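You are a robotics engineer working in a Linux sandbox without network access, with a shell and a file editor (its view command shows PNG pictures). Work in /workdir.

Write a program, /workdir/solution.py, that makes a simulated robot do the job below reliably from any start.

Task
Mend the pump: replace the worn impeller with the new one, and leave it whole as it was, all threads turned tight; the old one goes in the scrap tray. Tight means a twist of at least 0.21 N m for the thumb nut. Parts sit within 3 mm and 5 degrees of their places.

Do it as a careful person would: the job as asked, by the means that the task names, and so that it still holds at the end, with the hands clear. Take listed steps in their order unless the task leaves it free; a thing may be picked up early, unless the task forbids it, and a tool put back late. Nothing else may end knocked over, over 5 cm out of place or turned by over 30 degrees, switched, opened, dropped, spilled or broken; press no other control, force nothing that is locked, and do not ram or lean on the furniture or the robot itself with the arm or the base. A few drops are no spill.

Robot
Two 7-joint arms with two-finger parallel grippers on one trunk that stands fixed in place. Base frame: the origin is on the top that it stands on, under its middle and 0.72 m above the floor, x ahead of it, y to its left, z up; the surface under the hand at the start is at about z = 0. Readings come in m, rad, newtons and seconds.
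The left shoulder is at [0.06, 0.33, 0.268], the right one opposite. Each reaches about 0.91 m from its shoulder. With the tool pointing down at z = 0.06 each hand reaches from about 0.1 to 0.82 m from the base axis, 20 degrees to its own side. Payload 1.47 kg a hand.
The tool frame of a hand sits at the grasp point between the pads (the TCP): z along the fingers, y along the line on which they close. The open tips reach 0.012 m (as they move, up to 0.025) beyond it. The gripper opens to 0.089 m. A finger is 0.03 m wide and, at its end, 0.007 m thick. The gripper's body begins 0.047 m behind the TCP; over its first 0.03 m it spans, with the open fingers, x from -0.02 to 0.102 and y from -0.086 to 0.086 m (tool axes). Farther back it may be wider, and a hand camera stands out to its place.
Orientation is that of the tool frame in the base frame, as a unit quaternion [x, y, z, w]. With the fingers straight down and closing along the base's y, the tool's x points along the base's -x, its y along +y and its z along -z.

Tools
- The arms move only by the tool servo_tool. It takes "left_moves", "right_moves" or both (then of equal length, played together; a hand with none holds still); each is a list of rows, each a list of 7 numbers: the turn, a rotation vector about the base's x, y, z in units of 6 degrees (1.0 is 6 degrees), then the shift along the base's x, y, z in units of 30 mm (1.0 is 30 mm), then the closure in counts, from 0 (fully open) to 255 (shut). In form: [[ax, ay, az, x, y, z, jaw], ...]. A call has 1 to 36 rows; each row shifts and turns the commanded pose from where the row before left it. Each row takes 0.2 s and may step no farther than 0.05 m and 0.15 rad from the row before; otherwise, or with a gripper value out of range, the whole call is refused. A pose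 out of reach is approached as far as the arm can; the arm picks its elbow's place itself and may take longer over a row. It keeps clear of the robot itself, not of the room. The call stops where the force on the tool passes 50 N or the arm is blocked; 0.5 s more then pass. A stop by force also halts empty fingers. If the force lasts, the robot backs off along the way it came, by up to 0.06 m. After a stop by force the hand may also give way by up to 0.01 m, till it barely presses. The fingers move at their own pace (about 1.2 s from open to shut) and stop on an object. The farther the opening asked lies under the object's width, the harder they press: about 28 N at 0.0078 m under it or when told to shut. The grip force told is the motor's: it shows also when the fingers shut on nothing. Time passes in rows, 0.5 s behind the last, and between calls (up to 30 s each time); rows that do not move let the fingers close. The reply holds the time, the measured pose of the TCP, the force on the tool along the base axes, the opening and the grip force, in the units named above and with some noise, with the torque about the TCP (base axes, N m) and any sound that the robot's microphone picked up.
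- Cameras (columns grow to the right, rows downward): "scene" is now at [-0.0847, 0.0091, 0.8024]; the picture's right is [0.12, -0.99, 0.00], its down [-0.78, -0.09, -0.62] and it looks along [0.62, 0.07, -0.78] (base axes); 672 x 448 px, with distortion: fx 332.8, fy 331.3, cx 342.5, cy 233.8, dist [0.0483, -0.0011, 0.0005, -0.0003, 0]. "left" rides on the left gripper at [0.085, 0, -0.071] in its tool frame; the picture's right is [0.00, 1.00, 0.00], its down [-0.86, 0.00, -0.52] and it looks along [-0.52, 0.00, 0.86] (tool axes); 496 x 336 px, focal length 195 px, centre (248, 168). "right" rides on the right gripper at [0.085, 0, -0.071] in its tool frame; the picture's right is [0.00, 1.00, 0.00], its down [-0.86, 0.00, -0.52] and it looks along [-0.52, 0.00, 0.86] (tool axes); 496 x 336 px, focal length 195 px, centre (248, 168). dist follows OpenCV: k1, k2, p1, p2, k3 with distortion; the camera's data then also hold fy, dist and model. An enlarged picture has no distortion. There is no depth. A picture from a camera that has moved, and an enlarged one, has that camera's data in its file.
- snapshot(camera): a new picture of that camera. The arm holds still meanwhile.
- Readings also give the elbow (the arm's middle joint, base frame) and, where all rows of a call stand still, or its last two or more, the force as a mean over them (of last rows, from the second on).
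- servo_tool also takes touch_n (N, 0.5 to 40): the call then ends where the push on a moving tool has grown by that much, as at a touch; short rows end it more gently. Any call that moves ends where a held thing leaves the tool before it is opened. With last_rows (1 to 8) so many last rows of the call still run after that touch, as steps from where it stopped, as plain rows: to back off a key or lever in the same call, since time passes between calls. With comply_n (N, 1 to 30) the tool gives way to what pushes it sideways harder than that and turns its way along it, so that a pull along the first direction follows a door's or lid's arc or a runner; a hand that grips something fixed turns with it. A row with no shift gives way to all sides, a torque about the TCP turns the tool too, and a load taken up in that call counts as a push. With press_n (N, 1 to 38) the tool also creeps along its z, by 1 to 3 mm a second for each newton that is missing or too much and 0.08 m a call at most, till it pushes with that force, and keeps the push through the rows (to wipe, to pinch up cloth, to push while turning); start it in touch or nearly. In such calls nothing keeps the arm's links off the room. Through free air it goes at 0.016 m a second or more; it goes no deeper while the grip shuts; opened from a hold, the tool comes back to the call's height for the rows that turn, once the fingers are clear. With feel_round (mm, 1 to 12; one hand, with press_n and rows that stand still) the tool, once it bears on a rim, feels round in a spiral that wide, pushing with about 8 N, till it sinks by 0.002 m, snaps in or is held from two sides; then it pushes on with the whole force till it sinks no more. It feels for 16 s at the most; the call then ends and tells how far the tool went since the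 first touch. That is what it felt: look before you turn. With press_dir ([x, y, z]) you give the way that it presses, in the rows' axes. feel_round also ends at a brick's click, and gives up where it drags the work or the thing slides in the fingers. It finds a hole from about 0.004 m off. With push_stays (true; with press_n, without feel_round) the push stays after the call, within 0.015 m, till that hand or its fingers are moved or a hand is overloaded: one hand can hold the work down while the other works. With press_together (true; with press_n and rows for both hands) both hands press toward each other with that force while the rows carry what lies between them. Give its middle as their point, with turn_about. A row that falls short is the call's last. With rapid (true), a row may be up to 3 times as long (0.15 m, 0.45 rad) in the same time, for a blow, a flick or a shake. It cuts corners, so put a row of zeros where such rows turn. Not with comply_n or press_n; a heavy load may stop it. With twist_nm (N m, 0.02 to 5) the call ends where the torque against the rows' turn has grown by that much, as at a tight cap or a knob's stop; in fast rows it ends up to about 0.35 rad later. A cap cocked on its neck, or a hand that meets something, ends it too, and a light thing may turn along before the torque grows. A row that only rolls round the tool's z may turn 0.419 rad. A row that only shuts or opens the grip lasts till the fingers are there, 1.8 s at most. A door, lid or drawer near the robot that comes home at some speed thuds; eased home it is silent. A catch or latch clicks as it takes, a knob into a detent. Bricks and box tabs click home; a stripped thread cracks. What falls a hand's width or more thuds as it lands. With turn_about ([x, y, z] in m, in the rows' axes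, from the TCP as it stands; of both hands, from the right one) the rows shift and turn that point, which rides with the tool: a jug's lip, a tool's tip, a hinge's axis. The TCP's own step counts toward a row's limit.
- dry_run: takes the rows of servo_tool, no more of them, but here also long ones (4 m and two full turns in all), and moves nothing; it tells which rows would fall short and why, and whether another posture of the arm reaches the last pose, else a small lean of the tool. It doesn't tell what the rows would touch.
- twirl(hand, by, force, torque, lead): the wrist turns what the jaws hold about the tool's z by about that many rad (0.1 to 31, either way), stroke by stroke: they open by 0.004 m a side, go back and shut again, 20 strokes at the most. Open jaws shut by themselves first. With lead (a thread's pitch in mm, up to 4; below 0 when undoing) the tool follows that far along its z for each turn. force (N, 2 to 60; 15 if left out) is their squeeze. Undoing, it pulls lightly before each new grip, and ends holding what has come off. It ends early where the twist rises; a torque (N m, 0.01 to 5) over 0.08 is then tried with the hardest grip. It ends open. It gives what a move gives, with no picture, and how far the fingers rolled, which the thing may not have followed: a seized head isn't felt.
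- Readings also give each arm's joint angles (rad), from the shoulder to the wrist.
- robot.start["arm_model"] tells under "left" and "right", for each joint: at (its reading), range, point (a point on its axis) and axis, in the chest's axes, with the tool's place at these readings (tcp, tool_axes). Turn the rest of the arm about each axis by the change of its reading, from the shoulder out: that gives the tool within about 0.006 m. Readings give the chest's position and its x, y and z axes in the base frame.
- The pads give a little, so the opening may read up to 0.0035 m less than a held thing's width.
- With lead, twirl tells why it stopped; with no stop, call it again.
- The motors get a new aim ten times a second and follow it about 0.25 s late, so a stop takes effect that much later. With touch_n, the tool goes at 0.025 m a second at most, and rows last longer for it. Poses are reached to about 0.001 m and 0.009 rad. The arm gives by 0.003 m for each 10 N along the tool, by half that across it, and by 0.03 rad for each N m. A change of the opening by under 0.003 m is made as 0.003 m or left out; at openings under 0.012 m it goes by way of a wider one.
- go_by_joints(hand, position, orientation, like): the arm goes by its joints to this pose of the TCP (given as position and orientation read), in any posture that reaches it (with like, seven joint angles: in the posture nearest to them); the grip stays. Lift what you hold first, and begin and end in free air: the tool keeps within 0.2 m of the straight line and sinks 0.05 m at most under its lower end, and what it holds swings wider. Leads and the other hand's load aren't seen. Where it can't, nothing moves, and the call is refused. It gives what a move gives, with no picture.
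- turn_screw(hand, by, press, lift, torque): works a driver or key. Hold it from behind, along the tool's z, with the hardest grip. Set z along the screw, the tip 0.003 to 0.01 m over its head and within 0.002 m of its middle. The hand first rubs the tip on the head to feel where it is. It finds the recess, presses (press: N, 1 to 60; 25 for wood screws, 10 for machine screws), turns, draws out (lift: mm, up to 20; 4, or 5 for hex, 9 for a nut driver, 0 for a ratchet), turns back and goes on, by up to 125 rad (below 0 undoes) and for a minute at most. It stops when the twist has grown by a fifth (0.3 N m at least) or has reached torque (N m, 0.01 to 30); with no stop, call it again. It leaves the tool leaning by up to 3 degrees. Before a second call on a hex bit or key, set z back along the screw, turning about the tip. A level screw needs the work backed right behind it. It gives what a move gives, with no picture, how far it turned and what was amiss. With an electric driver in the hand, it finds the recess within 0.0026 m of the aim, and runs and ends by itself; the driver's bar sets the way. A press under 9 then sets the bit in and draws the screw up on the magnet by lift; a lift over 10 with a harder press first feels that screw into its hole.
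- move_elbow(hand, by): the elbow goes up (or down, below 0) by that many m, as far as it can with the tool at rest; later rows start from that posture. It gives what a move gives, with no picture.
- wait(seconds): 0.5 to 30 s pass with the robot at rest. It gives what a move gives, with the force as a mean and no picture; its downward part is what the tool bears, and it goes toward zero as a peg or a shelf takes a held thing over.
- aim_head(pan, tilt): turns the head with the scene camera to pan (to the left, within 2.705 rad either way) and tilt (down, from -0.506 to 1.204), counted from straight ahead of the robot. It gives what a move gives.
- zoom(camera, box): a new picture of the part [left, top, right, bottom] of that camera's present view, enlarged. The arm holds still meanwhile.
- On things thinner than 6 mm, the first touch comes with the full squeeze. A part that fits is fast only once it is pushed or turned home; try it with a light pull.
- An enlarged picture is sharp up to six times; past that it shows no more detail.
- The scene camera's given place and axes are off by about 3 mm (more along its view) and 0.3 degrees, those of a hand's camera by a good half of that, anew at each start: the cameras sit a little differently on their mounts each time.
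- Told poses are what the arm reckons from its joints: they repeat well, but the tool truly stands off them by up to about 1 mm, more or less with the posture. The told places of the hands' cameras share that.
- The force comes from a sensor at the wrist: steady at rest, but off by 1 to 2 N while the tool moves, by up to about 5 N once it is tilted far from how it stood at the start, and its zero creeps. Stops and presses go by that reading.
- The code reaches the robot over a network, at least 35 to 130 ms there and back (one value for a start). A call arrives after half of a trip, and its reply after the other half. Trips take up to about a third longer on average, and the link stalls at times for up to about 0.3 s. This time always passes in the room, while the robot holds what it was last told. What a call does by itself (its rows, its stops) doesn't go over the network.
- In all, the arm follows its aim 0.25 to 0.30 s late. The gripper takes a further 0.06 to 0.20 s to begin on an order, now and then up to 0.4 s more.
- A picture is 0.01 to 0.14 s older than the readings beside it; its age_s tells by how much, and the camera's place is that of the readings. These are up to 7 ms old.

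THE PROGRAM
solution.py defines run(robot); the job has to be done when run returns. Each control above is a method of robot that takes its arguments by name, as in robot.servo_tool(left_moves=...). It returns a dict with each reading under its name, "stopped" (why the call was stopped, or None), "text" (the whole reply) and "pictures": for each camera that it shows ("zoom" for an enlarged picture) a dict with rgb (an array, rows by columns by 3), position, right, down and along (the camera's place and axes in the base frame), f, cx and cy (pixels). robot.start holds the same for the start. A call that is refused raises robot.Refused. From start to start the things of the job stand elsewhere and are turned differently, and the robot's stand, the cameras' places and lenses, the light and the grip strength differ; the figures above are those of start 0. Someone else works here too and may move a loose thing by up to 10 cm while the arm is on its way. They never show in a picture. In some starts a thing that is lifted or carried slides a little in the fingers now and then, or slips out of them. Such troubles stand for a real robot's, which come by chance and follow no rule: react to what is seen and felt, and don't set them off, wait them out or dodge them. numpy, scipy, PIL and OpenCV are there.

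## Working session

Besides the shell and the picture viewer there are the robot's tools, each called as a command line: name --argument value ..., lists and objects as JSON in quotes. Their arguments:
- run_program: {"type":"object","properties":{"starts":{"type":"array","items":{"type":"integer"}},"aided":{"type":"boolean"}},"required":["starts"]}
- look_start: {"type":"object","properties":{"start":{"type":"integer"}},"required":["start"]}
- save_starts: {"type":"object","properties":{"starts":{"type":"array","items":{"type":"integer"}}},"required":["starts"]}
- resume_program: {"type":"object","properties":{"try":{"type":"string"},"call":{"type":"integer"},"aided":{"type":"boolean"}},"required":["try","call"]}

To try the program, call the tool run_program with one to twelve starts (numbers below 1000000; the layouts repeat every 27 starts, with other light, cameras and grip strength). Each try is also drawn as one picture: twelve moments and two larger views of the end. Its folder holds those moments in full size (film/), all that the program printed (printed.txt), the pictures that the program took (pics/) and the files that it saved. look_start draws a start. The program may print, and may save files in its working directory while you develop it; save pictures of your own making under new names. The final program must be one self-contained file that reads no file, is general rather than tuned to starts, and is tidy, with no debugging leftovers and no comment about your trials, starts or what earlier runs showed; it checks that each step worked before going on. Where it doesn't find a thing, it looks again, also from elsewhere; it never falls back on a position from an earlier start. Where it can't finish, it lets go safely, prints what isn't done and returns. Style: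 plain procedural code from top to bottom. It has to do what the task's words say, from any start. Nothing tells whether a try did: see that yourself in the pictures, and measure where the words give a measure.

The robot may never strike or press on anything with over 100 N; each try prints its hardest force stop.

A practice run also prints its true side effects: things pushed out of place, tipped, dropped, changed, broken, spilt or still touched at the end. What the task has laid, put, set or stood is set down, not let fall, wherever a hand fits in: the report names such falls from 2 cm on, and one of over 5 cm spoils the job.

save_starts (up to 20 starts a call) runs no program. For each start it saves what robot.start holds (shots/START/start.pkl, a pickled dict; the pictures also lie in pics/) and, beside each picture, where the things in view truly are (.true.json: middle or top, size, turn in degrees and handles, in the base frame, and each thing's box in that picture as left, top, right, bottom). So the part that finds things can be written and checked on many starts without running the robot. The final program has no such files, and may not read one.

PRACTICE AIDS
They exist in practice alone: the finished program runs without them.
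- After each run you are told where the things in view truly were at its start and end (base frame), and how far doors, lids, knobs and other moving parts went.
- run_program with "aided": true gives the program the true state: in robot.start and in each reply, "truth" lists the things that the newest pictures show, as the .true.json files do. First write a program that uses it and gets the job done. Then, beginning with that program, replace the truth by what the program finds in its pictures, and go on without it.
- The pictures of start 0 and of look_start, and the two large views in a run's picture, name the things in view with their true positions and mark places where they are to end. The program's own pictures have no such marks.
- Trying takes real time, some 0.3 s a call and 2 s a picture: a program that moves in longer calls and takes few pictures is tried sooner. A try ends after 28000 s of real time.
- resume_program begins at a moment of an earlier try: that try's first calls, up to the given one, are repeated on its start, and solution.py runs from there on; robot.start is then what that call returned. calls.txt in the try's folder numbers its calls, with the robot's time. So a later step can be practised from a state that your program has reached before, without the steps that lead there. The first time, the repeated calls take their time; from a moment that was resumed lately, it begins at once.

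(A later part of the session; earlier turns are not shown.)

```bash
cd /workdir; cat dev/p3_vision.py dev/p4_find.py
```

```text
# ---------------------------------------------------------------- pictures

def view_of(picture):
    """A picture in Lab colours, with its camera."""
    rgb = np.asarray(picture["rgb"])
    return SimpleNamespace(
        at=np.array(picture["position"], float),
        axes=np.array([picture["right"], picture["down"], picture["along"]], float),
        size=rgb.shape[1::-1], f=np.array([picture["f"], picture.get("fy", picture["f"])]),
        centre=np.array([picture["cx"], picture["cy"]]), dist=np.array(picture.get("dist", np.zeros(5)), float),
        lab=cv2.cvtColor(rgb.astype(np.float32) / 255, cv2.COLOR_RGB2Lab), hidden=lambda points: points[:, 2] > 9)


def remounted(view, mount):
    """The view with its camera shifted along and turned about its own axes."""
    corrected = {"at": view.at + mount[:3] @ view.axes, "axes": Rot.from_rotvec(mount[3:]).as_matrix().T @ view.axes}
    return SimpleNamespace(**{**vars(view), **corrected})


def project(view, points):
    local = (points - view.at) @ view.axes.T
    flat = local[..., :2] / np.maximum(local[..., 2:], 1e-3)
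    square = np.minimum((flat ** 2).sum(-1, keepdims=True), 4.0)
    return view.centre + view.f * flat * (1 + view.dist[0] * square + view.dist[1] * square ** 2)


def back_project(view, pixel, height):
    """Where the ray through a pixel meets the level plane at `height`."""
    bent = flat = (np.asarray(pixel) - view.centre) / view.f
    for _ in range(5):
        flat = bent / (1 + view.dist[0] * (flat @ flat) + view.dist[1] * (flat @ flat) ** 2)
    ray = np.append(flat, 1.0) @ view.axes
    return view.at + ray * (height - view.at[2]) / min(ray[2], -1e-3)


def pixel_size(view, point):
    return max((point - view.at) @ view.axes[2], 0.02) / view.f[0]


def in_frame(view, pixels):
    return ((pixels >= 0) & (pixels <= np.array(view.size) - 1)).all(-1)


def sample(image, pixels):
    """Interpolated values of an image at a two-dimensional array of pixels."""
    pixels = np.clip(pixels, -1e4, 1e4).astype(np.float32)
    return cv2.remap(image, pixels[..., 0], pixels[..., 1], cv2.INTER_LINEAR, borderMode=cv2.BORDER_REPLICATE)


def behind_fingers(job, hand, eye):
    """A test for points that the hand hides from its own camera."""
    position, turn = tool_pose(job, hand)
    gap = job.now[hand + "_gripper_width"] / 2

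    def hidden(points):
        rays = points[:, None] + np.linspace(0.01, 0.8, 40)[:, None] * (eye - points)[:, None]
        x, y, z = np.moveaxis((rays - position) @ turn.as_matrix(), -1, 0)
        finger = (abs(x) < 0.017) & (z < TIP + 0.002) & (abs(y) > gap - 0.0015) \
            & (abs(y) < gap + 0.012 + 0.7 * (TIP - z))
        return (finger | ((z < -0.045) & (x < 0.04))).any(1)

    return hidden


def hand_view(job, hand, picture):
    view = remounted(view_of(picture), job.mount.get(hand, np.zeros(6)))
    view.hidden = behind_fingers(job, hand, view.at)
    return view


def snapshot(job, camera):
    picture = call(job, "snapshot", camera=camera)["pictures"][camera]
    return view_of(picture) if camera == "scene" else hand_view(job, camera, picture)


def close_up(job, hand, point, radius):
    """An enlarged view of what lies within `radius` of a point."""
    position, turn = tool_pose(job, hand)
    local = HAND_CAMERA.axes @ (turn.inv().apply(point - position) - HAND_CAMERA.at)
    size = np.array(HAND_CAMERA.size)
    middle = size / 2 + HAND_CAMERA.f * local[:2] / local[2]
    half = np.minimum(size / size[1] * max(HAND_CAMERA.f * radius / local[2], 30), size / 2)
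    middle = np.clip(middle, half, size - half)
    box = np.round(np.concatenate([middle - half, middle + half])).astype(int).tolist()
    return hand_view(job, hand, call(job, "zoom", camera=hand, box=box)["pictures"]["zoom"])


def is_red(lab):
    return (lab[..., 1] > 22) & (lab[..., 1] > 0.9 * lab[..., 2])


def is_yellow(lab):
    return (lab[..., 2] > 35) & (lab[..., 2] > 1.8 * lab[..., 1]) & (lab[..., 0] > 35)


def is_brown(lab):
    return (lab[..., 2] > 8) & (lab[..., 1] > 3) & (lab[..., 2] > 1.1 * lab[..., 1]) & (lab[..., 0] < 50) \
        & ~is_yellow(lab)


# ---------------------------------------------------------------- fitting a part's outline

def outline(kind, eye, count=48):
    """Points and tangents of the edges that show from `eye`, all in the part's own frame."""
    points, tangents, from_top = [], [], eye[2] > 0
    for x, z, radius, shows in kind.rings:
        angles = np.linspace(0, 2 * np.pi, count if radius > 0.005 else count // 2, endpoint=False)
        outward = np.stack([np.cos(angles), np.sin(angles), 0 * angles], 1)
        ring = [x, 0, z] + radius * outward
        facing = np.full(len(ring), from_top == (z > 0))
        near = (((eye - ring) * outward).sum(1) > 0) == from_top
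        past_knurl = apart(ring + (eye - ring) * COLLAR / (eye[2] + 1e-9)) > NUT.radius + 0.0007
        shown = {"all": facing, "near": near, "far": ~near, "collar": near & past_knurl,
                 "flanks": facing & (abs(outward[:, 1]) > 0.3),
                 "outer": facing & (outward[:, 0] * np.sign(x) > -0.4)}[shows]
        points.append(ring[shown])
        tangents.append(np.cross(UP, outward[shown]))
    return np.concatenate(points), np.concatenate(tangents)


def normals(view, points, tangents):
    """Pixels of edge points, and unit vectors across the edge there."""
    pixels = project(view, points)
    along = project(view, points + 1e-4 * tangents) - pixels
    along /= np.maximum(np.linalg.norm(along, axis=-1, keepdims=True), 1e-9)
    return pixels, along[..., ::-1] * [1, -1]


def edge_field(view, kind, blur):
    """Per pixel, the doubled angle of the colour gradient; its length is 1 on a clear edge."""
    image = cv2.GaussianBlur(view.lab * np.float32(kind.tint), (0, 0), blur)
    down, right = np.gradient(image, axis=(0, 1))
    xx, yy, xy = (right * right).sum(-1), (down * down).sum(-1), (right * down).sum(-1)
    faint = 4 * np.median(xx + yy) + ((3.0 if kind is NUT else 0.5) / blur) ** 2
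    return np.stack([xx - yy, 2 * xy], -1) / (xx + yy + faint)[..., None]


def outline_scores(view, field, kind, places, turn):
    """How well the picture's edges agree with the part at each of these places, up to 1."""
    points, tangents = outline(kind, turn.inv().apply(view.at - places.mean(0)), 32)
    points, tangents = turn.apply(points), turn.apply(tangents)
    if np.ptp(places, axis=0).max() < 0.04:
        shown = ~view.hidden(points + places.mean(0))
        points, tangents = (points[shown], tangents[shown]) if shown.sum() > 10 else (points, tangents)
    scores = []
    for first in range(0, len(places), 10000):
        pixels, across = normals(view, places[first:first + 10000, None] + points, tangents)
        doubled = np.stack([across[..., 0] ** 2 - across[..., 1] ** 2, 2 * across[..., 0] * across[..., 1]], -1)
        scores.append(((sample(field, pixels) * doubled).sum(-1) * in_frame(view, pixels)).mean(1))
    return np.concatenate(scores)


def best_match(view, kind, places, turns, step):
    """The score, place and turn of the best of these guesses, which lie `step` apart."""
    field = edge_field(view, kind, max(1.0, 0.55 * step / pixel_size(view, places.mean(0))))
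    scores = np.array([outline_scores(view, field, kind, places, turn) for turn in turns])
    k, i = np.unravel_index(scores.argmax(), scores.shape)
    return scores[k, i], places[i], turns[k]


def lattice(middle, span, step, axes=((1, 0, 0), (0, 1, 0))):
    offsets = np.arange(-span, span + step / 2, step)
    return middle + np.stack(np.meshgrid(offsets, offsets), -1).reshape(-1, 2) @ np.array(axes, float)


def find_edges(view, kind, at, turn, reach):
    """For each point of the outline, the edge that the picture has within `reach` of it."""
    metres = pixel_size(view, at)
    image = cv2.GaussianBlur(view.lab * np.float32(kind.tint), (0, 0), max(1.0, 0.00015 / metres))
    points, tangents = outline(kind, turn.inv().apply(view.at - at), 96)
    pixels, across = normals(view, at + turn.apply(points), turn.apply(tangents))
    shown = in_frame(view, pixels) & ~view.hidden(at + turn.apply(points))
    offsets = np.linspace(-1, 1, 41) * max(reach / metres, 2.0)
    probes = pixels[:, None] + offsets[:, None] * across[:, None]
    slope = np.linalg.norm(sample(image, probes + across[:, None]) - sample(image, probes - across[:, None]), axis=-1)
    peak = (slope * np.exp(-0.5 * (offsets / offsets[-1]) ** 2)).argmax(1)
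    strength = slope[np.arange(len(peak)), peak]
    crest = np.maximum(slope - 0.7 * strength[:, None], 0) * (abs(offsets - offsets[peak, None]) < 3.0) + 1e-9
    return SimpleNamespace(
        points=points, across=across, metres=metres, reach=reach, shown=shown,
        found=pixels + across * ((crest * offsets).sum(1) / crest.sum(1))[:, None],
        weight=strength ** 2 / (strength ** 2 + 1.5 ** 2) * (abs(peak - 20) < 20) * shown)


def misses(view, edges, at, turn):
    return ((project(view, at + turn.apply(edges.points)) - edges.found) * edges.across).sum(1) * edges.metres


def tempered(view, edges, at, turn):
    """The misses as residuals in which stray edges count for little."""
    scale = edges.reach / 3
    return edges.weight * np.arctan(misses(view, edges, at, turn) / scale) * scale / 0.001


def share_on_edges(view, edges, at, turn):
    hits = (abs(misses(view, edges, at, turn)) < max(0.0006, edges.metres)) & (edges.weight > 0.35)
    return hits.sum() / max(edges.shown.sum(), 30)


def fit_outline(views, kind, at, turn, freedom, mount_freedom=np.zeros(6)):
    """Draw the outline onto the edges in these views.

    `freedom` tells how far the part may shift along and turn about the base's axes,
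    `mount_freedom` the same for the camera and its own axes. The result has the part's place
    and turn, the camera's correction, and the share of the outline that lies on edges.
    """
    scale = np.concatenate([freedom, mount_freedom])
    free = np.flatnonzero(scale)

    def state(values):
        change = np.zeros(12)
        change[free] = values * scale[free]
        return at + change[:3], Rot.from_rotvec(change[3:6]) * turn, change[6:]

    def residuals(values):
        place, pose, mount = state(values)
        return np.concatenate([tempered(remounted(view, mount), found, place, pose)
                               for view, found in zip(views, edges)] + [values])

    values = np.zeros(len(free))
    for reach in (0.005, 0.004, 0.003) * mount_freedom.any().item() + (0.0022, 0.0015, 0.001, 0.0007):
        place, pose, mount = state(values)
        edges = [find_edges(remounted(view, mount), kind, place, pose, reach) for view in views]
        values = least_squares(residuals, values, max_nfev=12).x
    place, pose, mount = state(values)
    share = min(share_on_edges(remounted(view, mount), found, place, pose) for view, found in zip(views, edges))
    return SimpleNamespace(at=place, turn=pose, mount=mount, share=share)


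def fit_resting(view, kind, at, turn, span):
    """Find a part within `span` of `at`, at that height and turned about as given."""
    turnable = kind in (COVER, PUMP) or np.sin(tilt_of(turn)) > 0.5
    turns = [upright(yaw) * turn for yaw in np.radians(np.arange(-8, 9, 2) if turnable else np.zeros(1))]
    _, at, turn = best_match(view, kind, lattice(at, span, 0.0015), turns, 0.0015)
    return fit_outline([view], kind, at, turn, np.array([0.005, 0.005, 0, 0, 0, 0.05 * turnable]))


def fit_held(view, part, at, turn):
    """Find a part between the fingers, where it may have slid or turned; `turn` has its y across them."""
    eared = part.kind is COVER
    turns = [turn * upright(yaw) for yaw in np.radians(np.arange(-12, 13, 2) if eared else np.zeros(1))]
    forward, downward = turn.apply([[1, 0, 0], [0, 0, -1]])
    _, place, pose = best_match(view, part.kind, at + np.outer(np.arange(-10, 11) / 1000, forward), turns, 0.0015)
    fit = fit_outline([view], part.kind, place, pose, np.array([0.003, 0.003, 0, 0, 0, 0.05 * eared]))
    if abs((fit.at - at) @ forward) < 0.0012 and fit.share > 0.6:
        return fit
    slides = lattice(at + 0.004 * downward, 0.008, 0.001, [forward, downward])
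    _, place, pose = best_match(view, part.kind, slides, turns, 0.001)
    return fit_outline([view], part.kind, place, pose, np.array([0.003, 0.003, 0.003, 0, 0, 0.05 * eared]))


# ---------------------------------------------------------------- finding things

def likeliest(sights):
    return max(sights, key=lambda sight: sight[0], default=(0.0, None, None))


def patches(view, mask, height, sizes):
    """Places, at this height, of the patches of a mask that are of a size between these two."""
    _, _, stats, middles = cv2.connectedComponentsWithStats(mask.astype(np.uint8))
    places = [back_project(view, middle, height) for middle in middles[1:]]
    return [place for place, area in zip(places, stats[1:, cv2.CC_STAT_AREA])
            if sizes[0] < np.sqrt(area) * pixel_size(view, place) < sizes[1] and apart(place) < 1.1]


def spot_pump(views):
    """Score, place and yaw of the likeliest pair of red nuts with the cover between them."""
    sights = []
    for view in views:
        for a, b in combinations(patches(view, is_red(view.lab), NUT.seat + 0.012, (0.013, 0.04)), 2):
            if abs(apart(a, b) - 2 * STUD_OFFSET) < 0.014:
                places = lattice((a + b) / 2 * [1, 1, 0] + COVER.seat * UP, 0.006, 0.002)
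                score, at, _ = best_match(view, PUMP, places, [upright(bearing(a - b))], 0.002)
                sights.append((score, at, bearing(a - b)))
    return likeliest(sights)


def bare_bench(view, cells):
    """The pixels that show bare bench, and its colour; most of these map cells are taken to be bare."""
    smooth = cv2.GaussianBlur(view.lab, (0, 0), 1.2)
    points = GRID[cells][::7]
    pixels = project(view, points)
    x, y = pixels[in_frame(view, pixels) & ~view.hidden(points)].astype(int).T
    if len(x) < 20:
        return np.zeros(smooth.shape[:2], bool), np.median(smooth, (0, 1))
    colour = np.median(smooth[y, x], 0)
    slope = np.sqrt((np.array(np.gradient(smooth, axis=(0, 1))) ** 2).sum((0, -1)))
    alike = (np.linalg.norm(smooth[..., 1:] - colour[1:], axis=-1) < 6) & (abs(smooth[..., 0] / colour[0] - 0.95) < 0.3)
    regions, _ = ndimage.label(ndimage.binary_opening(alike & (slope < 1.1), iterations=2))
    votes = np.bincount(regions[y, x], minlength=regions.max() + 1)
    votes[0] = 0
    return (votes > 0.08 * len(x))[regions], colour


def mapped(view, mask, height=0.0):
    """A mask of pixels, laid onto the map at this height."""
    pixels = project(view, GRID + height * UP)
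    return (sample(mask.astype(np.float32), pixels) > 0.5) & in_frame(view, pixels)


def on_map(image, points):
    cells = np.round((points[..., :2] - GRID[0, 0, :2]) / CELL).astype(int)
    cells = np.clip(cells, 0, np.array(image.shape) - 1)
    return image[cells[..., 0], cells[..., 1]]


def spot_tray(job, views):
    """Score, place and yaw of the likeliest yellow square with bench round it."""
    evidence = np.zeros(GRID.shape[:2])
    for view in views:
        yellow, bare = is_yellow(view.lab), bare_bench(view, job.bare)[0]
        evidence += mapped(view, yellow, TRAY_FLOOR) & mapped(view, yellow, TRAY_RIM - 0.003)
        evidence -= 9 * (mapped(view, bare) | mapped(view, bare, TRAY_RIM))
    evidence = np.sign(evidence)
    offsets = lattice(np.zeros(3), 0.14, CELL).reshape(57, 57, 3).transpose(1, 0, 2)
    best = (0.0, None, None)
    for yaw in np.radians(np.arange(0, 90, 6)):
        size = abs(offsets @ upright(yaw).as_matrix()).max(-1) - TRAY_WIDTH / 2
        inside, around = size < -0.002, (size > 0) & (size < 0.02)
        scores = cv2.filter2D(evidence, -1, inside / inside.sum() - 0.4 * around / around.sum())
        scores[apart(GRID, job.pump.at) > 0.5] = 0
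        cell = np.unravel_index(scores.argmax(), scores.shape)
        if scores[cell] > best[0]:
            best = (scores[cell], GRID[cell].copy(), yaw)
    return best


def coloured_like(view, part, bench, shaded=False):
    """The pixels that could belong to this part; white in the shade looks grey."""
    if part.colour == "red":
        return is_red(view.lab)
    if part.colour == "brown":
        return is_brown(view.lab)
    neutral = np.linalg.norm(view.lab[..., 1:] - bench[1:], axis=-1) < 18
    return neutral & (view.lab[..., 0] > bench[0] * (1.1 if part.colour == "white" and not shaded else 0.7))


def share_of(view, mask, points):
    """For each row of points, the share of them that the mask covers."""
    chunks = np.array_split(project(view, points), 1 + len(points) // 10000)
    return np.concatenate([sample(mask.astype(np.float32), chunk).mean(1) for chunk in chunks])


def spot_part(job, views, part, around, span):
    """Score, place and yaw of the likeliest sight of a part that stands on the bench."""
    kind, sights = part.kind, []
    free = lattice(around * [1, 1, 0], span, 0.003)
    free = free[apart(free, job.pump.at) > 0.055 + min(kind.radius, 0.053)]
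    for place in part.not_at + [other.at for other in job.parts if other is not part and not other.lost]:
        free = free[apart(free, place) > 0.02]
    circle = np.array([level(angle) for angle in np.arange(12) * np.pi / 6]) * min(kind.radius, 0.05)
    body = np.concatenate([0.7 * circle + 0.3 * kind.height * UP, 0.15 * circle + kind.height * UP])
    for view in views:
        places = free[in_frame(view, project(view, free))]
        if len(places) == 0:
            continue
        bare, bench = bare_bench(view, job.bare)
        coloured = share_of(view, coloured_like(view, part, bench), places[:, None] + body)
        alone = share_of(view, bare, places[:, None] + circle * (1.3 + 0.015 / kind.radius))
        looks = 0.3 * np.minimum(coloured / 0.6, 1) + 0.2 * np.minimum(alone / 0.4, 1) - 0.2
        likely = np.argsort(-looks)[:max((looks > 0.1).sum(), 1)]
        shape = PLATE if kind is COVER else kind
        field = edge_field(view, kind, max(0.8, 0.0016 / pixel_size(view, around)))
        scores = outline_scores(view, field, shape, places[likely], upright(0.0)) + looks[likely]
        at, turn = places[likely[scores.argmax()]], upright(0.0)
        if kind is COVER:
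            turns = [upright(yaw) for yaw in np.radians(np.arange(0, 180, 3))]
            _, at, turn = best_match(view, COVER, lattice(at, 0.006, 0.002), turns, 0.003)
        sights.append((scores.max(), at, yaw_of(turn)))
    return likeliest(sights)


def vantages(job, hand, around):
    """Take a hand, high over the bench, to one place after another from where it sees `around`."""
    offset = around - SHOULDER[hand]
    azimuth, radius = np.clip(bearing(offset), -1.6, 1.6), np.clip(apart(offset), 0.3, 0.52)
    for swing, farther, spin in ((-0.2, 0.0, -1.6), (0.2, 0.0, 1.6), (0.0, 0.08, 0.0), (0.0, -0.08, -2.5 * SIDE[hand])):
        take_hand(job, hand)
        vantage = pose_of(hand, [azimuth + swing, max(radius + farther, 0.3), LOOKOUT, spin, 0.0])
        poses = route(hand, present_stance(job, hand), vantage, LOOKOUT)
        if can_follow(job, hand, poses):
            job.jaw[hand] = 0.0
            follow(job, hand, poses)
            yield hand


def hands_for(job, place):
    """Both hands, first the one at work unless the place is far from it."""
    return sorted(SIDE, key=lambda hand: max(apart(place, SHOULDER[hand]), 0.6) - 0.05 * (hand == job.hand))


def look_around(job, around):
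    """Views of a place, one after the other: from the hands high above it, and from the head."""
    for hand in hands_for(job, around):
        for _ in vantages(job, hand, around):
            yield snapshot(job, hand)
        park(job, hand)
        call(job, "aim_head", pan=float(np.clip(bearing(around), -1.3, 1.3)),
             tilt=float(min(np.arctan2(0.8, apart(around) + 0.08), 1.2)))
        yield snapshot(job, "scene")


def search(job, name, spot, enough, around, views):
    """The place and yaw that `spot` finds in these views, or else in a new one."""
    for seen in chain([views], ([view] for view in look_around(job, around))):
        score, at, yaw = spot(seen)
        if score >= enough:
            return at, yaw
    raise Setback(f"the {name} is not to be seen")


def find_tray(job, views):
    at, job.tray.yaw = search(job, "scrap tray", lambda seen: spot_tray(job, seen), 0.55, job.pump.at, views)
    job.tray.at = at + TRAY_FLOOR * UP


def in_tray(job, at, margin=0.0):
    return abs(upright(job.tray.yaw).inv().apply(at - job.tray.at)[:2]).max() < TRAY_WIDTH / 2 - margin


def place_pump(job, pump):
    """Work out from the pump's place where each part sits on it."""
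    job.pump = pump
    ear = STUD_OFFSET * level(pump.yaw)
    for part, offset in zip(job.parts, (ear, -ear, 0, 0, 0)):
        part.seat[:] = pump.at * [1, 1, 0] + offset + part.kind.seat * UP


def survey(job):
    """Swing the arms out of the way, and find the pump, the bare bench, the tray and the new impeller."""
    pictures = job.robot.start["pictures"]
    views = [view_of(pictures["scene"])] + [hand_view(job, hand, pictures[hand]) for hand in SIDE]
    for hand in SIDE:
        park(job, hand)
    views.append(snapshot(job, "scene"))
    at, job.cover.yaw = search(job, "pump", spot_pump, 0.45, np.array([0.4, 0.0, 0.0]), views)
    place_pump(job, SimpleNamespace(at=at, yaw=job.cover.yaw))
    job.bare = abs(apart(GRID, at) - 0.17) < 0.07
    job.bare = np.any([mapped(view, bare_bench(view, job.bare)[0]) for view in views], axis=0)
    find_tray(job, views)
    job.new.at, _ = search(job, job.new.name, lambda seen: spot_part(job, seen, job.new, at, 0.4), 0.8, at, views)
    known = (apart(GRID, at) < 0.13) | (apart(GRID, job.tray.at) < 0.125) | (apart(GRID, job.new.at) < 0.07)
    job.headroom = CELL * ndimage.distance_transform_edt(ndimage.binary_closing(job.bare | known, iterations=3))


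# ---------------------------------------------------------------- finding a part that fell or was moved

def marks(job, view, part, around):
    """Per pixel, how surely it shows the part's colour or, of the cover, its dark bore."""
    def blurred(mask, size):
        return cv2.GaussianBlur(mask.astype(np.float32), (0, 0), size / pixel_size(view, around))

    bare, bench = bare_bench(view, job.bare)
    if part.kind is COVER:
        bore = view.lab[..., 0] < 0.7 * bench[0]
        return 1.3 * (blurred(bore, 0.004) - blurred(bore, 0.018))
    return blurred(coloured_like(view, part, bench, shaded=True) & ~bare, 0.004)


def marked_points(kind, tilt):
    """Points of a part that show its mark from above when it lies at this tilt; the first is the surest."""
    if kind is IMPELLER:
        disc = [0.027 * level(angle) + 0.003 * UP for angle in np.arange(8) * np.pi / 4]
        return np.array([0.008 * UP, 0.022 * UP, 0.028 * UP, 0.034 * UP, *disc])
    return np.array([UP * (kind.waist if kind is NUT else kind.height * (tilt < np.pi / 2))])


def marked_places(job, views, strengths, part, around):
    """Places near `around`, and not on the other parts, where all views show the part's mark."""
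    step = 0.002 if part.kind is NUT else 0.003
    places = lattice(around * [1, 1, 0], 0.08, step) + np.arange(0.005, 0.14, step)[:, None, None] * UP
    sure = np.ones(places.shape[:2], bool)
    for view, strength in zip(views, strengths):
        pixels = project(view, places)
        sure &= (sample(strength, pixels) > 0.55) & in_frame(view, pixels)
    for other in job.parts:
        if other is not part and other.colour == part.colour and not other.lost:
            sure &= np.linalg.norm(places - other.at - other.kind.waist * UP, axis=-1) > 1.6 * other.kind.radius
    places = places[sure]
    return places[::1 + len(places) // 12000]


def could_rest(job, kind, fit):
    """Whether a part could lie so: neither in the bench, nor in the air clear of the pump and the tray."""
    rings = [fit.at + fit.turn.apply([x, 0, z]) - radius * np.sin(tilt_of(fit.turn)) * UP for x, z, radius, _ in kind.rings]
    propped = apart(fit.at, job.pump.at) < 0.14 or in_tray(job, fit.at, -0.05)
    return -0.01 < min(ring[2] for ring in rings) < (SPOUT_TOP + 0.01 if propped else 0.03)


def fit_lying(job, views, part, around):
    """Find a part in two views, whichever way it lies. Gives None if nothing has its colour."""
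    def covered(places, turn):
        points = places[:, None] + turn.apply(marked_points(part.kind, tilt_of(turn)))
        return np.min([share_of(view, (2 * strength).clip(0, 1), points)
                       for view, strength in zip(views, strengths)], axis=0)

    strengths = [marks(job, view, part, around) for view in views]
    marked = marked_places(job, views, strengths, part, around)
    if len(marked) == 0:
        return None
    shape = PLATE if part.kind is COVER else part.kind
    fields = [edge_field(view, shape, max(1.0, 0.06 * part.kind.width / pixel_size(view, around))) for view in views]
    guesses, steps = [], 12 if part.kind is NUT else 18
    for tilt in np.linspace(0, np.pi, steps + 1):
        for yaw in np.linspace(0, 2 * np.pi, max(1, round(2 * steps * np.sin(tilt))), endpoint=False):
            turn = Rot.from_euler("ZY", [yaw, tilt])
            places = marked - turn.apply(marked_points(part.kind, tilt)[0])
            cover = covered(places, turn)
            places, cover = places[cover > cover.max() - 0.1], cover[cover > cover.max() - 0.1]
            scores = np.array([outline_scores(view, field, shape, places, turn) for view, field in zip(views, fields)])
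            guesses.append((scores.max(1).sum() + cover.max(), places[scores.sum(0).argmax()], turn))
    fits = []
    for _, at, turn in sorted(guesses, key=lambda guess: -guess[0])[:6]:
        fit = fit_outline(views, shape, at, turn, np.array([0.005, 0.005, 0.005, 0.1, 0.1, 0.1]),
                          np.array([0.001, 0.001, 0, 0, 0, 0]))
        fit.share *= covered(fit.at[None], fit.turn)[0] ** 2 * could_rest(job, shape, fit)
        if part.kind is COVER:
            turns = [fit.turn * upright(yaw) for yaw in np.radians(np.arange(0, 180, 2))]
            fit.turn = best_match(remounted(views[0], fit.mount), COVER, fit.at[None], turns, 0.003)[2]
        fits.append(fit)
    return max(fits, key=lambda fit: fit.share)


def examine(job, part, around):
    """Look at a place from several sides; gives the part's place and turn if it lies there, else None."""
    views, fits = [], []
    for hand in islice(chain(*[vantages(job, hand, around) for hand in hands_for(job, around)]), 4):
        view = close_up(job, hand, around * [1, 1, 0] + 0.04 * UP, part.kind.radius + 0.07)
        for other in views:
            fit = fit_lying(job, [other, view], part, around)
            if fit and fit.share > 0.6:
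                return fit
            fits += [fit] if fit and fit.share > 0.47 else []
        views.append(view)
    return max(fits, key=lambda fit: fit.share, default=None)


def stray_places(job, view, part):
    """Places on the bench that show the part's mark and where no other part stands, the nearest first."""
    known = [other.at + other.kind.waist * UP for other in job.parts if other is not part and not other.lost]
    bench = ndimage.binary_dilation(job.bare | (job.headroom > 0), iterations=8)
    sizes = (0.035, 0.09) if part.kind is IMPELLER else (0.012, 0.04)
    places = [place for place in patches(view, marks(job, view, part, part.at) > 0.55, part.kind.waist, sizes)
              if on_map(bench, place)
              and all(apart(back_project(view, project(view, place), at[2]), at) > 0.02 for at in known)]
    return sorted(places, key=lambda place: apart(place, part.at))


def locate(job, part):
    """The place and turn of a part that is not where it was."""
    examined = []
    for view in look_around(job, part.at):
        places = stray_places(job, view, part)
        if part.kind is not NUT:
            score, at, yaw = spot_part(job, [view], part, part.at, 0.3)
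            if score >= 0.8:
                return SimpleNamespace(at=at, turn=upright(yaw))
            places = [part.at] * bool(part.not_at) + [at] * int(score > 0.55) + [part.at] + places
        for place in places:
            if all(apart(place, other) > 0.04 for other in examined):
                examined.append(place)
                fit = examine(job, part, place)
                if fit:
                    return fit
    raise Setback(f"the {part.name} is not to be seen")
```

```bash
cd /workdir; cat dev/p5_plan.py; cat dev/tail.py
```

```text
# ---------------------------------------------------------------- choosing a hand, a grip and a place

def grip_for(kind, lean, heading=0.0):
    """The tool's pose in the frame of the upright part that it holds."""
    turn = attitude(heading, lean)
    return (kind.tips + HALF_FINGER * abs(np.sin(lean))) * UP - TIP * turn.apply(UP), turn


def holding(grip, foot, yaw):
    """The tool's pose when the part stands at `foot`."""
    return foot + upright(yaw).apply(grip[0]), upright(yaw) * grip[1]


def held_at(job, hand, part):
    """The place and turn of the part in the hand."""
    position, turn = tool_pose(job, hand)
    own = turn * part.grip[1].inv()
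    return position - own.apply(part.grip[0]), own


def obstacles(job, part, foot):
    """Upright cylinders (x, y, radius, top) that a hand must keep clear of with the part at `foot`."""
    things = [(shoulder, 0.065, 0.34) for shoulder in SHOULDER.values()] + [(POLE, 0.06, 1.0)]
    astray = apart(foot, part.seat) > 0.005
    if astray:
        things += [(job.pump.at, 0.053, COVER.seat), (job.pump.at, 0.09, 0.008)]
        things += [(nut.seat, radius, top) for nut in job.nuts for radius, top in ((0.018, COVER.seat), (0.003, STUD_TOP))]
    for other in job.parts:
        if other is not part and not other.lost and (astray or not other.seated):
            radius = 0.053 if other.kind is COVER and other.seated else other.kind.radius
            things += [(other.at, radius, other.at[2] + other.kind.tips - 0.005),
                       (other.at, other.kind.width / 2, other.at[2] + other.kind.height)]
    if in_tray(job, foot, -0.02):
        rim = [level(angle) / abs(level(angle)).max() for angle in np.arange(96) * np.pi / 48]
        things += [(job.tray.at + point, 0.003, TRAY_RIM) for point in upright(job.tray.yaw).apply(rim) * 0.073]
    else:
        things.append((job.tray.at, 0.09, TRAY_RIM))
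    return np.array([[*at[:2], radius, top] for at, radius, top in things])


def efforts(job, hand, part, grip, foot, yaws):
    """How awkward it is to hold the part at `foot` at each yaw; 0 is easy, over 15 not worth a try."""
    turned = Rot.from_rotvec(np.outer(yaws, UP))
    positions, axes = foot + turned.apply(grip[0]), (turned * grip[1]).as_matrix()
    shape = HAND_SHAPE[:, :3].copy()
    shape[:4, 1] += np.sign(shape[:4, 1]) * (part.pinch.width - NUT.width) / 2
    shape[:4, 2] += tip_reach(part.pinch.width) - TIP
    balls = positions[:, None] + (axes @ shape.T).transpose(0, 2, 1)

    wrists = balls[:, -1] - SHOULDER[hand]
    reach = np.hypot(apart(wrists) - 0.076, wrists[:, 2])
    effort = np.maximum(0.24 - reach, reach - 0.56).clip(0) / 0.03 + 20 * ((reach < 0.14) | (reach > 0.645))

    headings = yaws + heading_and_lean(grip[1])[0]
    spins = abs(wrap(headings - bearing(foot - SHOULDER[hand]) - SIDE[hand] * SPIN_MIDDLE))
    effort += 0.1 * spins + (spins - 2.0).clip(0) * 2 + 20 * (spins > SPIN_LIMIT)
    for place, heading in job.snags:
        effort += 5 * (apart(place, positions) < 0.05) * np.exp(-(wrap(headings - heading) / 0.5) ** 2)

    things = obstacles(job, part, foot)
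    gaps = np.hypot((apart(balls[:, :, None], things) - things[:, 2]).clip(0),
                    (balls[:, :, None, 2] - things[:, 3]).clip(0)).min(-1) - HAND_SHAPE[:, 3]
    effort += ((0.025 - gaps).clip(0) / 0.01).sum(1) + 10 * (gaps < -0.003).any(1)
    return effort + ((HAND_SHAPE[:, 3] + 0.02 - on_map(job.headroom, balls)).clip(0) / 0.1).sum(1)


def yaws_for(job, hand, part, foot):
    """The ways round that the part may be put at `foot`. One that is still to be turned over goes crosswise."""
    if part.lost:
        return bearing(foot - SHOULDER[hand]) + np.array([-1.9, -1.6, -1.3, 1.3, 1.6, 1.9])
    if part.pinch is COVER:
        return (job.pump.yaw if foot is part.seat else part.yaw) + np.array([0, np.pi])
    return HEADINGS


def way_to(job, hand, part, grip, foot, first=()):
    """The easiest yaw at which the hand can bring the part to `foot` after the poses `first`, or None."""
    yaws = yaws_for(job, hand, part, foot)
    start = stance_of(hand, first[-1], SIDE[hand] * SPIN_MIDDLE) if first else present_stance(job, hand)
    turning = abs(wrap(yaws + heading_and_lean(grip[1])[0] - start[0] - start[3]))
    effort = efforts(job, hand, part, grip, foot, yaws) + turning * (1.5 if part.kind is COVER else 0.3)
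    for k in np.argsort(effort)[:12]:
        onward = route(hand, start, holding(grip, foot, yaws[k]), travel_height(job, part))
        if effort[k] < 15 and can_follow(job, hand, [*first, *onward]):
            return yaws[k]
    return None


def way_down(job, hand, grasp):
    """Poses that lead the open hand over a grasp and down to it."""
    return route(hand, present_stance(job, hand), raised(grasp, HOVER), travel_height(job)) + [grasp]


def by_hand(job, options):
    """The options (cost, hand, ...) in order of cost, hand by hand; each hand is made ready in its turn."""
    options = sorted(options, key=lambda option: option[0])
    for hand in dict.fromkeys(option[1] for option in options):
        take_hand(job, hand)
        yield from [option[1:] for option in options if option[1] == hand][:40]


def choose_grasp(job, part, goal):
    """A hand, grip and yaw to take the part with and, if there is a goal, to bring it there; or None."""
    straight = goal is part.seat or (part.seated and part.kind is not IMPELLER)
    options, dead_ends = [], set()
    for hand, lean in product(SIDE, (0.0,) if straight else part.kind.leans):
        grip = grip_for(part.kind, lean)
        headings = yaws_for(job, hand, part, part.at.copy())
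        effort = efforts(job, hand, part, grip, part.at, headings) + 3 * abs(lean) + 2 * (hand != job.hand)
        if goal is not None:
            effort += efforts(job, hand, part, grip, goal, yaws_for(job, hand, part, goal)).min()
        options += [(cost, hand, lean, heading) for cost, heading in zip(effort, headings) if cost < 17]
    for hand, lean, heading in by_hand(job, options):
        yaw = part.yaw if part.kind is COVER else heading
        grip = grip_for(part.kind, lean, heading - yaw)
        poses = way_down(job, hand, holding(grip, part.at, yaw))
        if (hand, lean) not in dead_ends and can_follow(job, hand, poses):
            if goal is None or way_to(job, hand, part, grip, goal, poses) is not None:
                return hand, grip, yaw
            dead_ends.add((hand, lean))
    return None


def free_spots(job, hand, part):
    """Places on the bare bench for the part in this hand, the handiest first."""
    spots = GRID[::3, ::3].reshape(-1, 3)
    spots = spots[(apart(spots, job.pump.at) < 0.4) & (apart(spots, job.tray.at) > 0.1)]
    room = np.minimum(on_map(CELL * ndimage.distance_transform_edt(job.bare), spots), on_map(job.headroom, spots))
    things = np.vstack([obstacles(job, part, np.zeros(3))] + [[*at[:2], 0.03, 0] for at, _ in job.snags])
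    room = np.minimum(room, (apart(spots[:, None], things) - things[:, 2]).min(1)) - part.kind.radius
    goal = job.tray.at if part is job.worn else part.seat
    cost = apart(spots, part.seat) + 3 * ((0.12 if part.lost else 0.05) - room).clip(0) + 10 * (room < 0.015)
    cost += sum(2 * (0.3 - apart(spots, column)).clip(0) for column in (POLE, *SHOULDER.values()))

    def effort_at_goal(user):
        return 2 * (user != hand) + min(efforts(job, user, part, grip_for(part.kind, lean), goal, HEADINGS).min()
                                        + 3 * abs(lean) for lean in (part.kind.leans if part is job.worn else (0.0,)))

    for user in {hand, min(SIDE, key=effort_at_goal)}:
        cost += 3 * (abs(apart(spots, SHOULDER[user]) - 0.46) - (0.06 if part.lost else 0.13)).clip(0)
    chosen = []
    for k in np.argsort(cost):
        if cost[k] < 10 and len(chosen) < 8 and all(apart(spots[k], spot) > 0.05 for spot in chosen):
            chosen.append(spots[k])
    return chosen


def waist_height(kind, tilt):
    """How high a part's waist is as it stands upright, lies on its side or stands on its head."""
    return np.interp(tilt, [0, np.pi / 2, np.pi], [kind.waist, kind.radius, kind.height - kind.waist])


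def righting_grips(kind, tilt):
    """Ways to take a part that lies at this tilt and to set it down, upright if one move will do it.

    Each way has a cost, the camera's side (0: the one that the part's top points to, pi: the other),
    the grip about the waist, the grip about the spot under it once it is set down, and the tilt then.
    """
    def over_corner(lean, ahead, depth):
        return HALF_FINGER * abs(np.sin(lean)) + ahead * np.sin(lean) + depth * np.cos(lean)

    ends = (0.0, np.pi / 2, np.pi) if kind is NUT else (0.0,)
    for side, end, put_lean, ahead in product((0.0, np.pi), ends, LEANS, (0.0, -0.006, 0.006, -0.011, 0.011)):
        take_lean = put_lean - np.cos(side) * (tilt - end)
        if -0.56 < take_lean < 1.12:
            lean, room = (take_lean, waist_height(kind, tilt)) if kind is NUT else (put_lean, kind.waist)
            depth = min(0.012, (room - kind.tips - over_corner(lean, ahead, 0.0)) / np.cos(lean))
            height = max(waist_height(kind, end), over_corner(put_lean, ahead, depth))
            fall = height - waist_height(kind, end)
            if depth > 0.002 and fall < 0.009:
                take, put, pinch = attitude(0.0, take_lean), attitude(0.0, put_lean), [ahead, 0, TIP - depth]
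                cost = 9 * end + 2 * (abs(take_lean) + abs(put_lean)) + 100 * abs(ahead) + 400 * (fall - depth)
                yield cost, side, (-take.apply(pinch), take), (height * UP - put.apply(pinch), put), end


def edge_reach(edge):
    """The point of an edge pinch in the tool's frame."""
    return (tip_reach(edge.width) - EDGE_DEPTH) * UP


def turning_grips(kind, tilt):
    """Ways like those of `righting_grips` to take an overturned part by its edge and stand it on the far edge."""
    edge, reach = kind.edge, edge_reach(kind.edge)
    for side, take_lean in product((0.0, np.pi), LEANS):
        put_lean = take_lean + np.cos(side) * (tilt - ON_EDGE)
        if edge.least_lean < put_lean < 1.45:
            take, put = attitude(0.0, take_lean), attitude(0.0, put_lean)
            pinch = (kind.radius - edge.arm * np.cos(ON_EDGE)) * level(side) + edge.arm * np.sin(ON_EDGE) * UP
            cost = 2 * (take_lean ** 2 + put_lean ** 2)
            yield cost, side, (-take.apply(reach), take), (pinch - put.apply(reach), put), 0.0


def handles(part, turn):
    """The points that a part, turned so, can be pinched at; each with the sides that its top leans to, and its tilt."""
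    if part.pinch is COVER.edge:
        ears = zip((1, -1), turn.apply([[1, 0, 0], [-1, 0, 0]]))
        return [(part.pinch.point * [end, 1, 1], np.array([bearing(ear)]), np.pi - np.arcsin(ear[2])) for end, ear in ears]
    sides = HEADINGS if np.sin(tilt_of(turn)) < 0.01 else np.array([bearing(turn.apply(UP))])
    return [(part.pinch.point if part.pinch.arm else part.kind.waist * UP, sides, tilt_of(turn))]


def choose_righting(job, part, lying):
    """A hand, a point of the part, a heading, two grips and the final tilt for setting down a part that lies so."""
    overturned = part.kind is not NUT and tilt_of(lying.turn) > ON_EDGE + 0.1
    part.pinch, options = part.kind.edge if overturned else part.kind, []
    for hand, (point, sides, tilt) in product(SIDE, handles(part, lying.turn)):
        for cost, side, take, put, end in (turning_grips if overturned else righting_grips)(part.kind, tilt):
            effort = efforts(job, hand, part, take, lying.at + lying.turn.apply(point), sides + side)
            options += [(cost + own + 2 * (hand != job.hand), hand, point, heading, take, put, end)
                        for own, heading in zip(effort, sides + side) if own < 22]
    for hand, point, heading, take, put, end in by_hand(job, options):
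        if can_follow(job, hand, way_down(job, hand, holding(take, lying.at + lying.turn.apply(point), heading))):
            return hand, point, heading, take, put, end
    raise Setback(f"neither hand can get at the {part.name}")




# ======== development logging ========
import pickle, time, traceback
np.set_printoptions(precision=4, suppress=True, linewidth=170)
DEV = SimpleNamespace(job=None, n=0, calls=0, dry=0, truth={})
_print = print
def print(*a, **k):
    with open("log.txt", "a") as f: _print(*a, file=f)
    if a and str(a[0]).startswith(("Setback", "Not done", "The ")): _print(str(DEV.job.now["time"]), " ".join(map(str, a))[:110])
def log(*a): print(f"[{DEV.job.now['time']:6.1f} #{DEV.calls}]" if DEV.job else "", *a, flush=True)
def mm(v): return np.round(np.asarray(v) * 1000, 1).tolist()
def true_of(part, near):
    t = DEV.job.now.get("truth")
    if not t: return None
    t = t["things"] if isinstance(t, dict) else t
    c = [x for x in t if x["name"] == getattr(part, "name", "pump cover")]
    if not c: return None
    x = min(c, key=lambda x: np.linalg.norm(np.array(x["centre"]) - near))
    return x
def versus(part, at, turn=None):
    h = part.kind.height / 2 * (turn.apply(UP) if turn is not None else UP)
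    x = true_of(part, at + h)
    return "" if x is None else f"err {mm(at + h - x['centre'])} true tilt {x.get('tilt')} yaw {x['yaw']}"
_call = call
def call(job, control, **k):
    DEV.job = job; DEV.calls += 1
    before, t0 = np.array(job.now[k.get("hand", "left") + "_elbow"]), job.now["time"]
    r = _call(job, control, **k)
    if control == "dry_run":
        DEV.dry += 1
        if "would fall short" in r["text"] and DEV.dry < 400: print("      dry:", r["text"].split("would fall short")[1][:110].replace("\n", " "))
    elif control == "move_elbow":
        h = k["hand"]
        if r["stopped"] or np.linalg.norm(np.array(r[h + "_elbow"]) - before) > 0.02: log("   elbow", h, mm(before), "->", mm(r[h + "_elbow"]), f"{r['time'] - t0:.1f}s", r["stopped"])
    elif control == "twirl": log("twirl", k["torque"], " | ".join(l for l in r["text"].split("\n") if not l.startswith(("time", "left_", "right_", "chest", "head")))[:330])
    elif control == "servo_tool":
        h = "left" if "left_moves" in k else "right"
        odd = [l for l in r["text"].split("\n") if not l.startswith(("time", "left_", "right_", "chest", "head", "stopped", "truth", "stops so far", "left j", "right j")) and "asked" not in l and l.strip()]
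        if r["stopped"] or odd or np.linalg.norm(r[h + "_contact_force"]) > 8:
            log("   stop" if r["stopped"] else "   note", {a: b for a, b in k.items() if "moves" not in a}, "" if "asked" in str(r["stopped"]) else r["stopped"], mm(r[h + "_position"]), r[h + "_contact_force"], r[h + "_moment"][2], r[h + "_gripper_width"], " ".join(odd)[:200])
    return r
def keep_view(view, tag, kind=None, fit=None):
    DEV.n += 1
    im = (cv2.cvtColor(view.lab, cv2.COLOR_Lab2BGR) * 255).round().clip(0, 255).astype(np.uint8)
    raw = {k: v for k, v in vars(view).items() if k not in ("lab", "hidden")}
    pickle.dump((raw, cv2.imencode(".png", im)[1], {k: v for k, v in DEV.job.now.items() if k != "pictures"}, DEV.job.hand, fit and (fit.at, fit.turn.as_quat())), open(f"v{DEV.n:03d}_{tag}.pkl", "wb"))
    if fit is not None:
        p, _ = outline(kind, fit.turn.inv().apply(view.at - fit.at), 64)
        for q in project(view, fit.at + fit.turn.apply(p)): cv2.circle(im, (int(q[0] * 8), int(q[1] * 8)), 7, (0, 255, 0), -1, cv2.LINE_AA, 3)
    cv2.imwrite(f"v{DEV.n:03d}_{tag}.jpg", im)
    return f"v{DEV.n:03d}"
_fit_resting = fit_resting
def fit_resting(view, kind, at, turn, span):
    f = _fit_resting(view, kind, at, turn, span)
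    part = next((p for p in DEV.job.parts if p.kind is kind and (kind is not IMPELLER or apart(p.at, at) < 0.05)), None)
    log("  look", part.name if part else "pump", keep_view(view, "stand", kind, f), "at", mm(f.at), "moved", mm(f.at - at)[:2], f"share {f.share:.2f}", versus(part, f.at, f.turn) if part else "")
    return f
_fit_lying = fit_lying
def fit_lying(job, views, part, around):
    t = time.process_time(); f = _fit_lying(job, views, part, around)
    names = [keep_view(remounted(v, f.mount) if f else v, "lying", part.kind, f) for v in views]
    pickle.dump((part.name, around, {k: v for k, v in vars(job).items() if k not in ("robot", "now")}, f and f.mount), open(f"{names[0]}_case.pk", "wb"))
    log("  lying", part.name, names, f"cpu {time.process_time() - t:.0f}", f and (mm(f.at), f"tilt {np.degrees(tilt_of(f.turn)):.0f} share {f.share:.2f}", versus(part, f.at, f.turn)))
    return f
_fit_held = fit_held
def fit_held(view, part, at, turn):
    f = _fit_held(view, part, at, turn)
    log("  held", part.name, keep_view(view, "held", part.kind, f), "slid", mm(turn.inv().apply(f.at - at)), np.degrees((turn.inv() * f.turn).as_rotvec()).round(1)[1:], f"share {f.share:.2f}", versus(part, f.at, f.turn))
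    return f
_fit_outline = fit_outline
def fit_outline(views, kind, at, turn, freedom, mount_freedom=np.zeros(6)):
    f = _fit_outline(views, kind, at, turn, freedom, mount_freedom)
    if mount_freedom[3]: log("  calibrated", mm(f.mount), "at", mm(f.at), f"yaw {np.degrees(bearing(f.turn.apply([1,0,0]))):.2f} share {f.share:.2f}")
    elif freedom[0] == 0.0005: log("  seated?", keep_view(views[0], "seat", kind, f), mm(f.at), f"share {f.share:.2f}")
    return f
_snapshot = snapshot
def snapshot(job, camera):
    v = _snapshot(job, camera); log("  snapshot", camera, keep_view(v, camera)); return v
def traced(name, show):
    inner = globals()[name]
    def outer(*a, **k):
        r = inner(*a, **k); log(" ", name, show(r, *a)); return r
    globals()[name] = outer
traced("choose_grasp", lambda r, job, part, goal: (part.name, r and (r[0], np.round(heading_and_lean(upright(r[2]) * r[1][1]), 2).tolist())))
#traced("roll_range", lambda r, job, hand: (np.round(r, 2).tolist(), "J7", spin_joint(job, hand), "spin", round(present_stance(job, hand)[3], 2)))
traced("spot_tray", lambda r, *a: (round(r[0], 2), r[1] is not None and mm(r[1])))
traced("choose_righting", lambda r, job, part, lying: (r[0], "heading %.2f leans %.2f %.2f end %.2f" % (r[2], heading_and_lean(r[3][1])[1], heading_and_lean(r[4][1])[1], r[5])))
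traced("spot_part", lambda r, job, view, part, *a: (part.name, round(float(r[0]), 2), r[1] is not None and mm(r[1])))
traced("let_go", lambda r, job, hand, part: (part.name, mm(part.at)))
traced("push_on", lambda r, job, hand, part, yaw: (part.name, "off seat", mm(held_at(job, hand, part)[0] - part.seat), job.now[hand + "_contact_force"]))
_persist = persist
def persist(job, step, *a):
    DEV.job = job
    pickle.dump({k: v for k, v in vars(job).items() if k not in ("robot", "now")}, open(f"job_{DEV.calls}.pkl", "wb"))
    log("==", step.__name__, *[p.name for p in a], "dry runs", DEV.dry)
    return _persist(job, step, *a)

_recover = recover
def recover(job):
    t = job.now.get("truth")
    for x in t or []:
        if x["name"] in ("thumb nut", "pump cover", "new impeller", "worn impeller"): log("   true", x["name"], x["centre"], "tilt", x["tilt"], x["foot_top_z"])
    return _recover(job)
```

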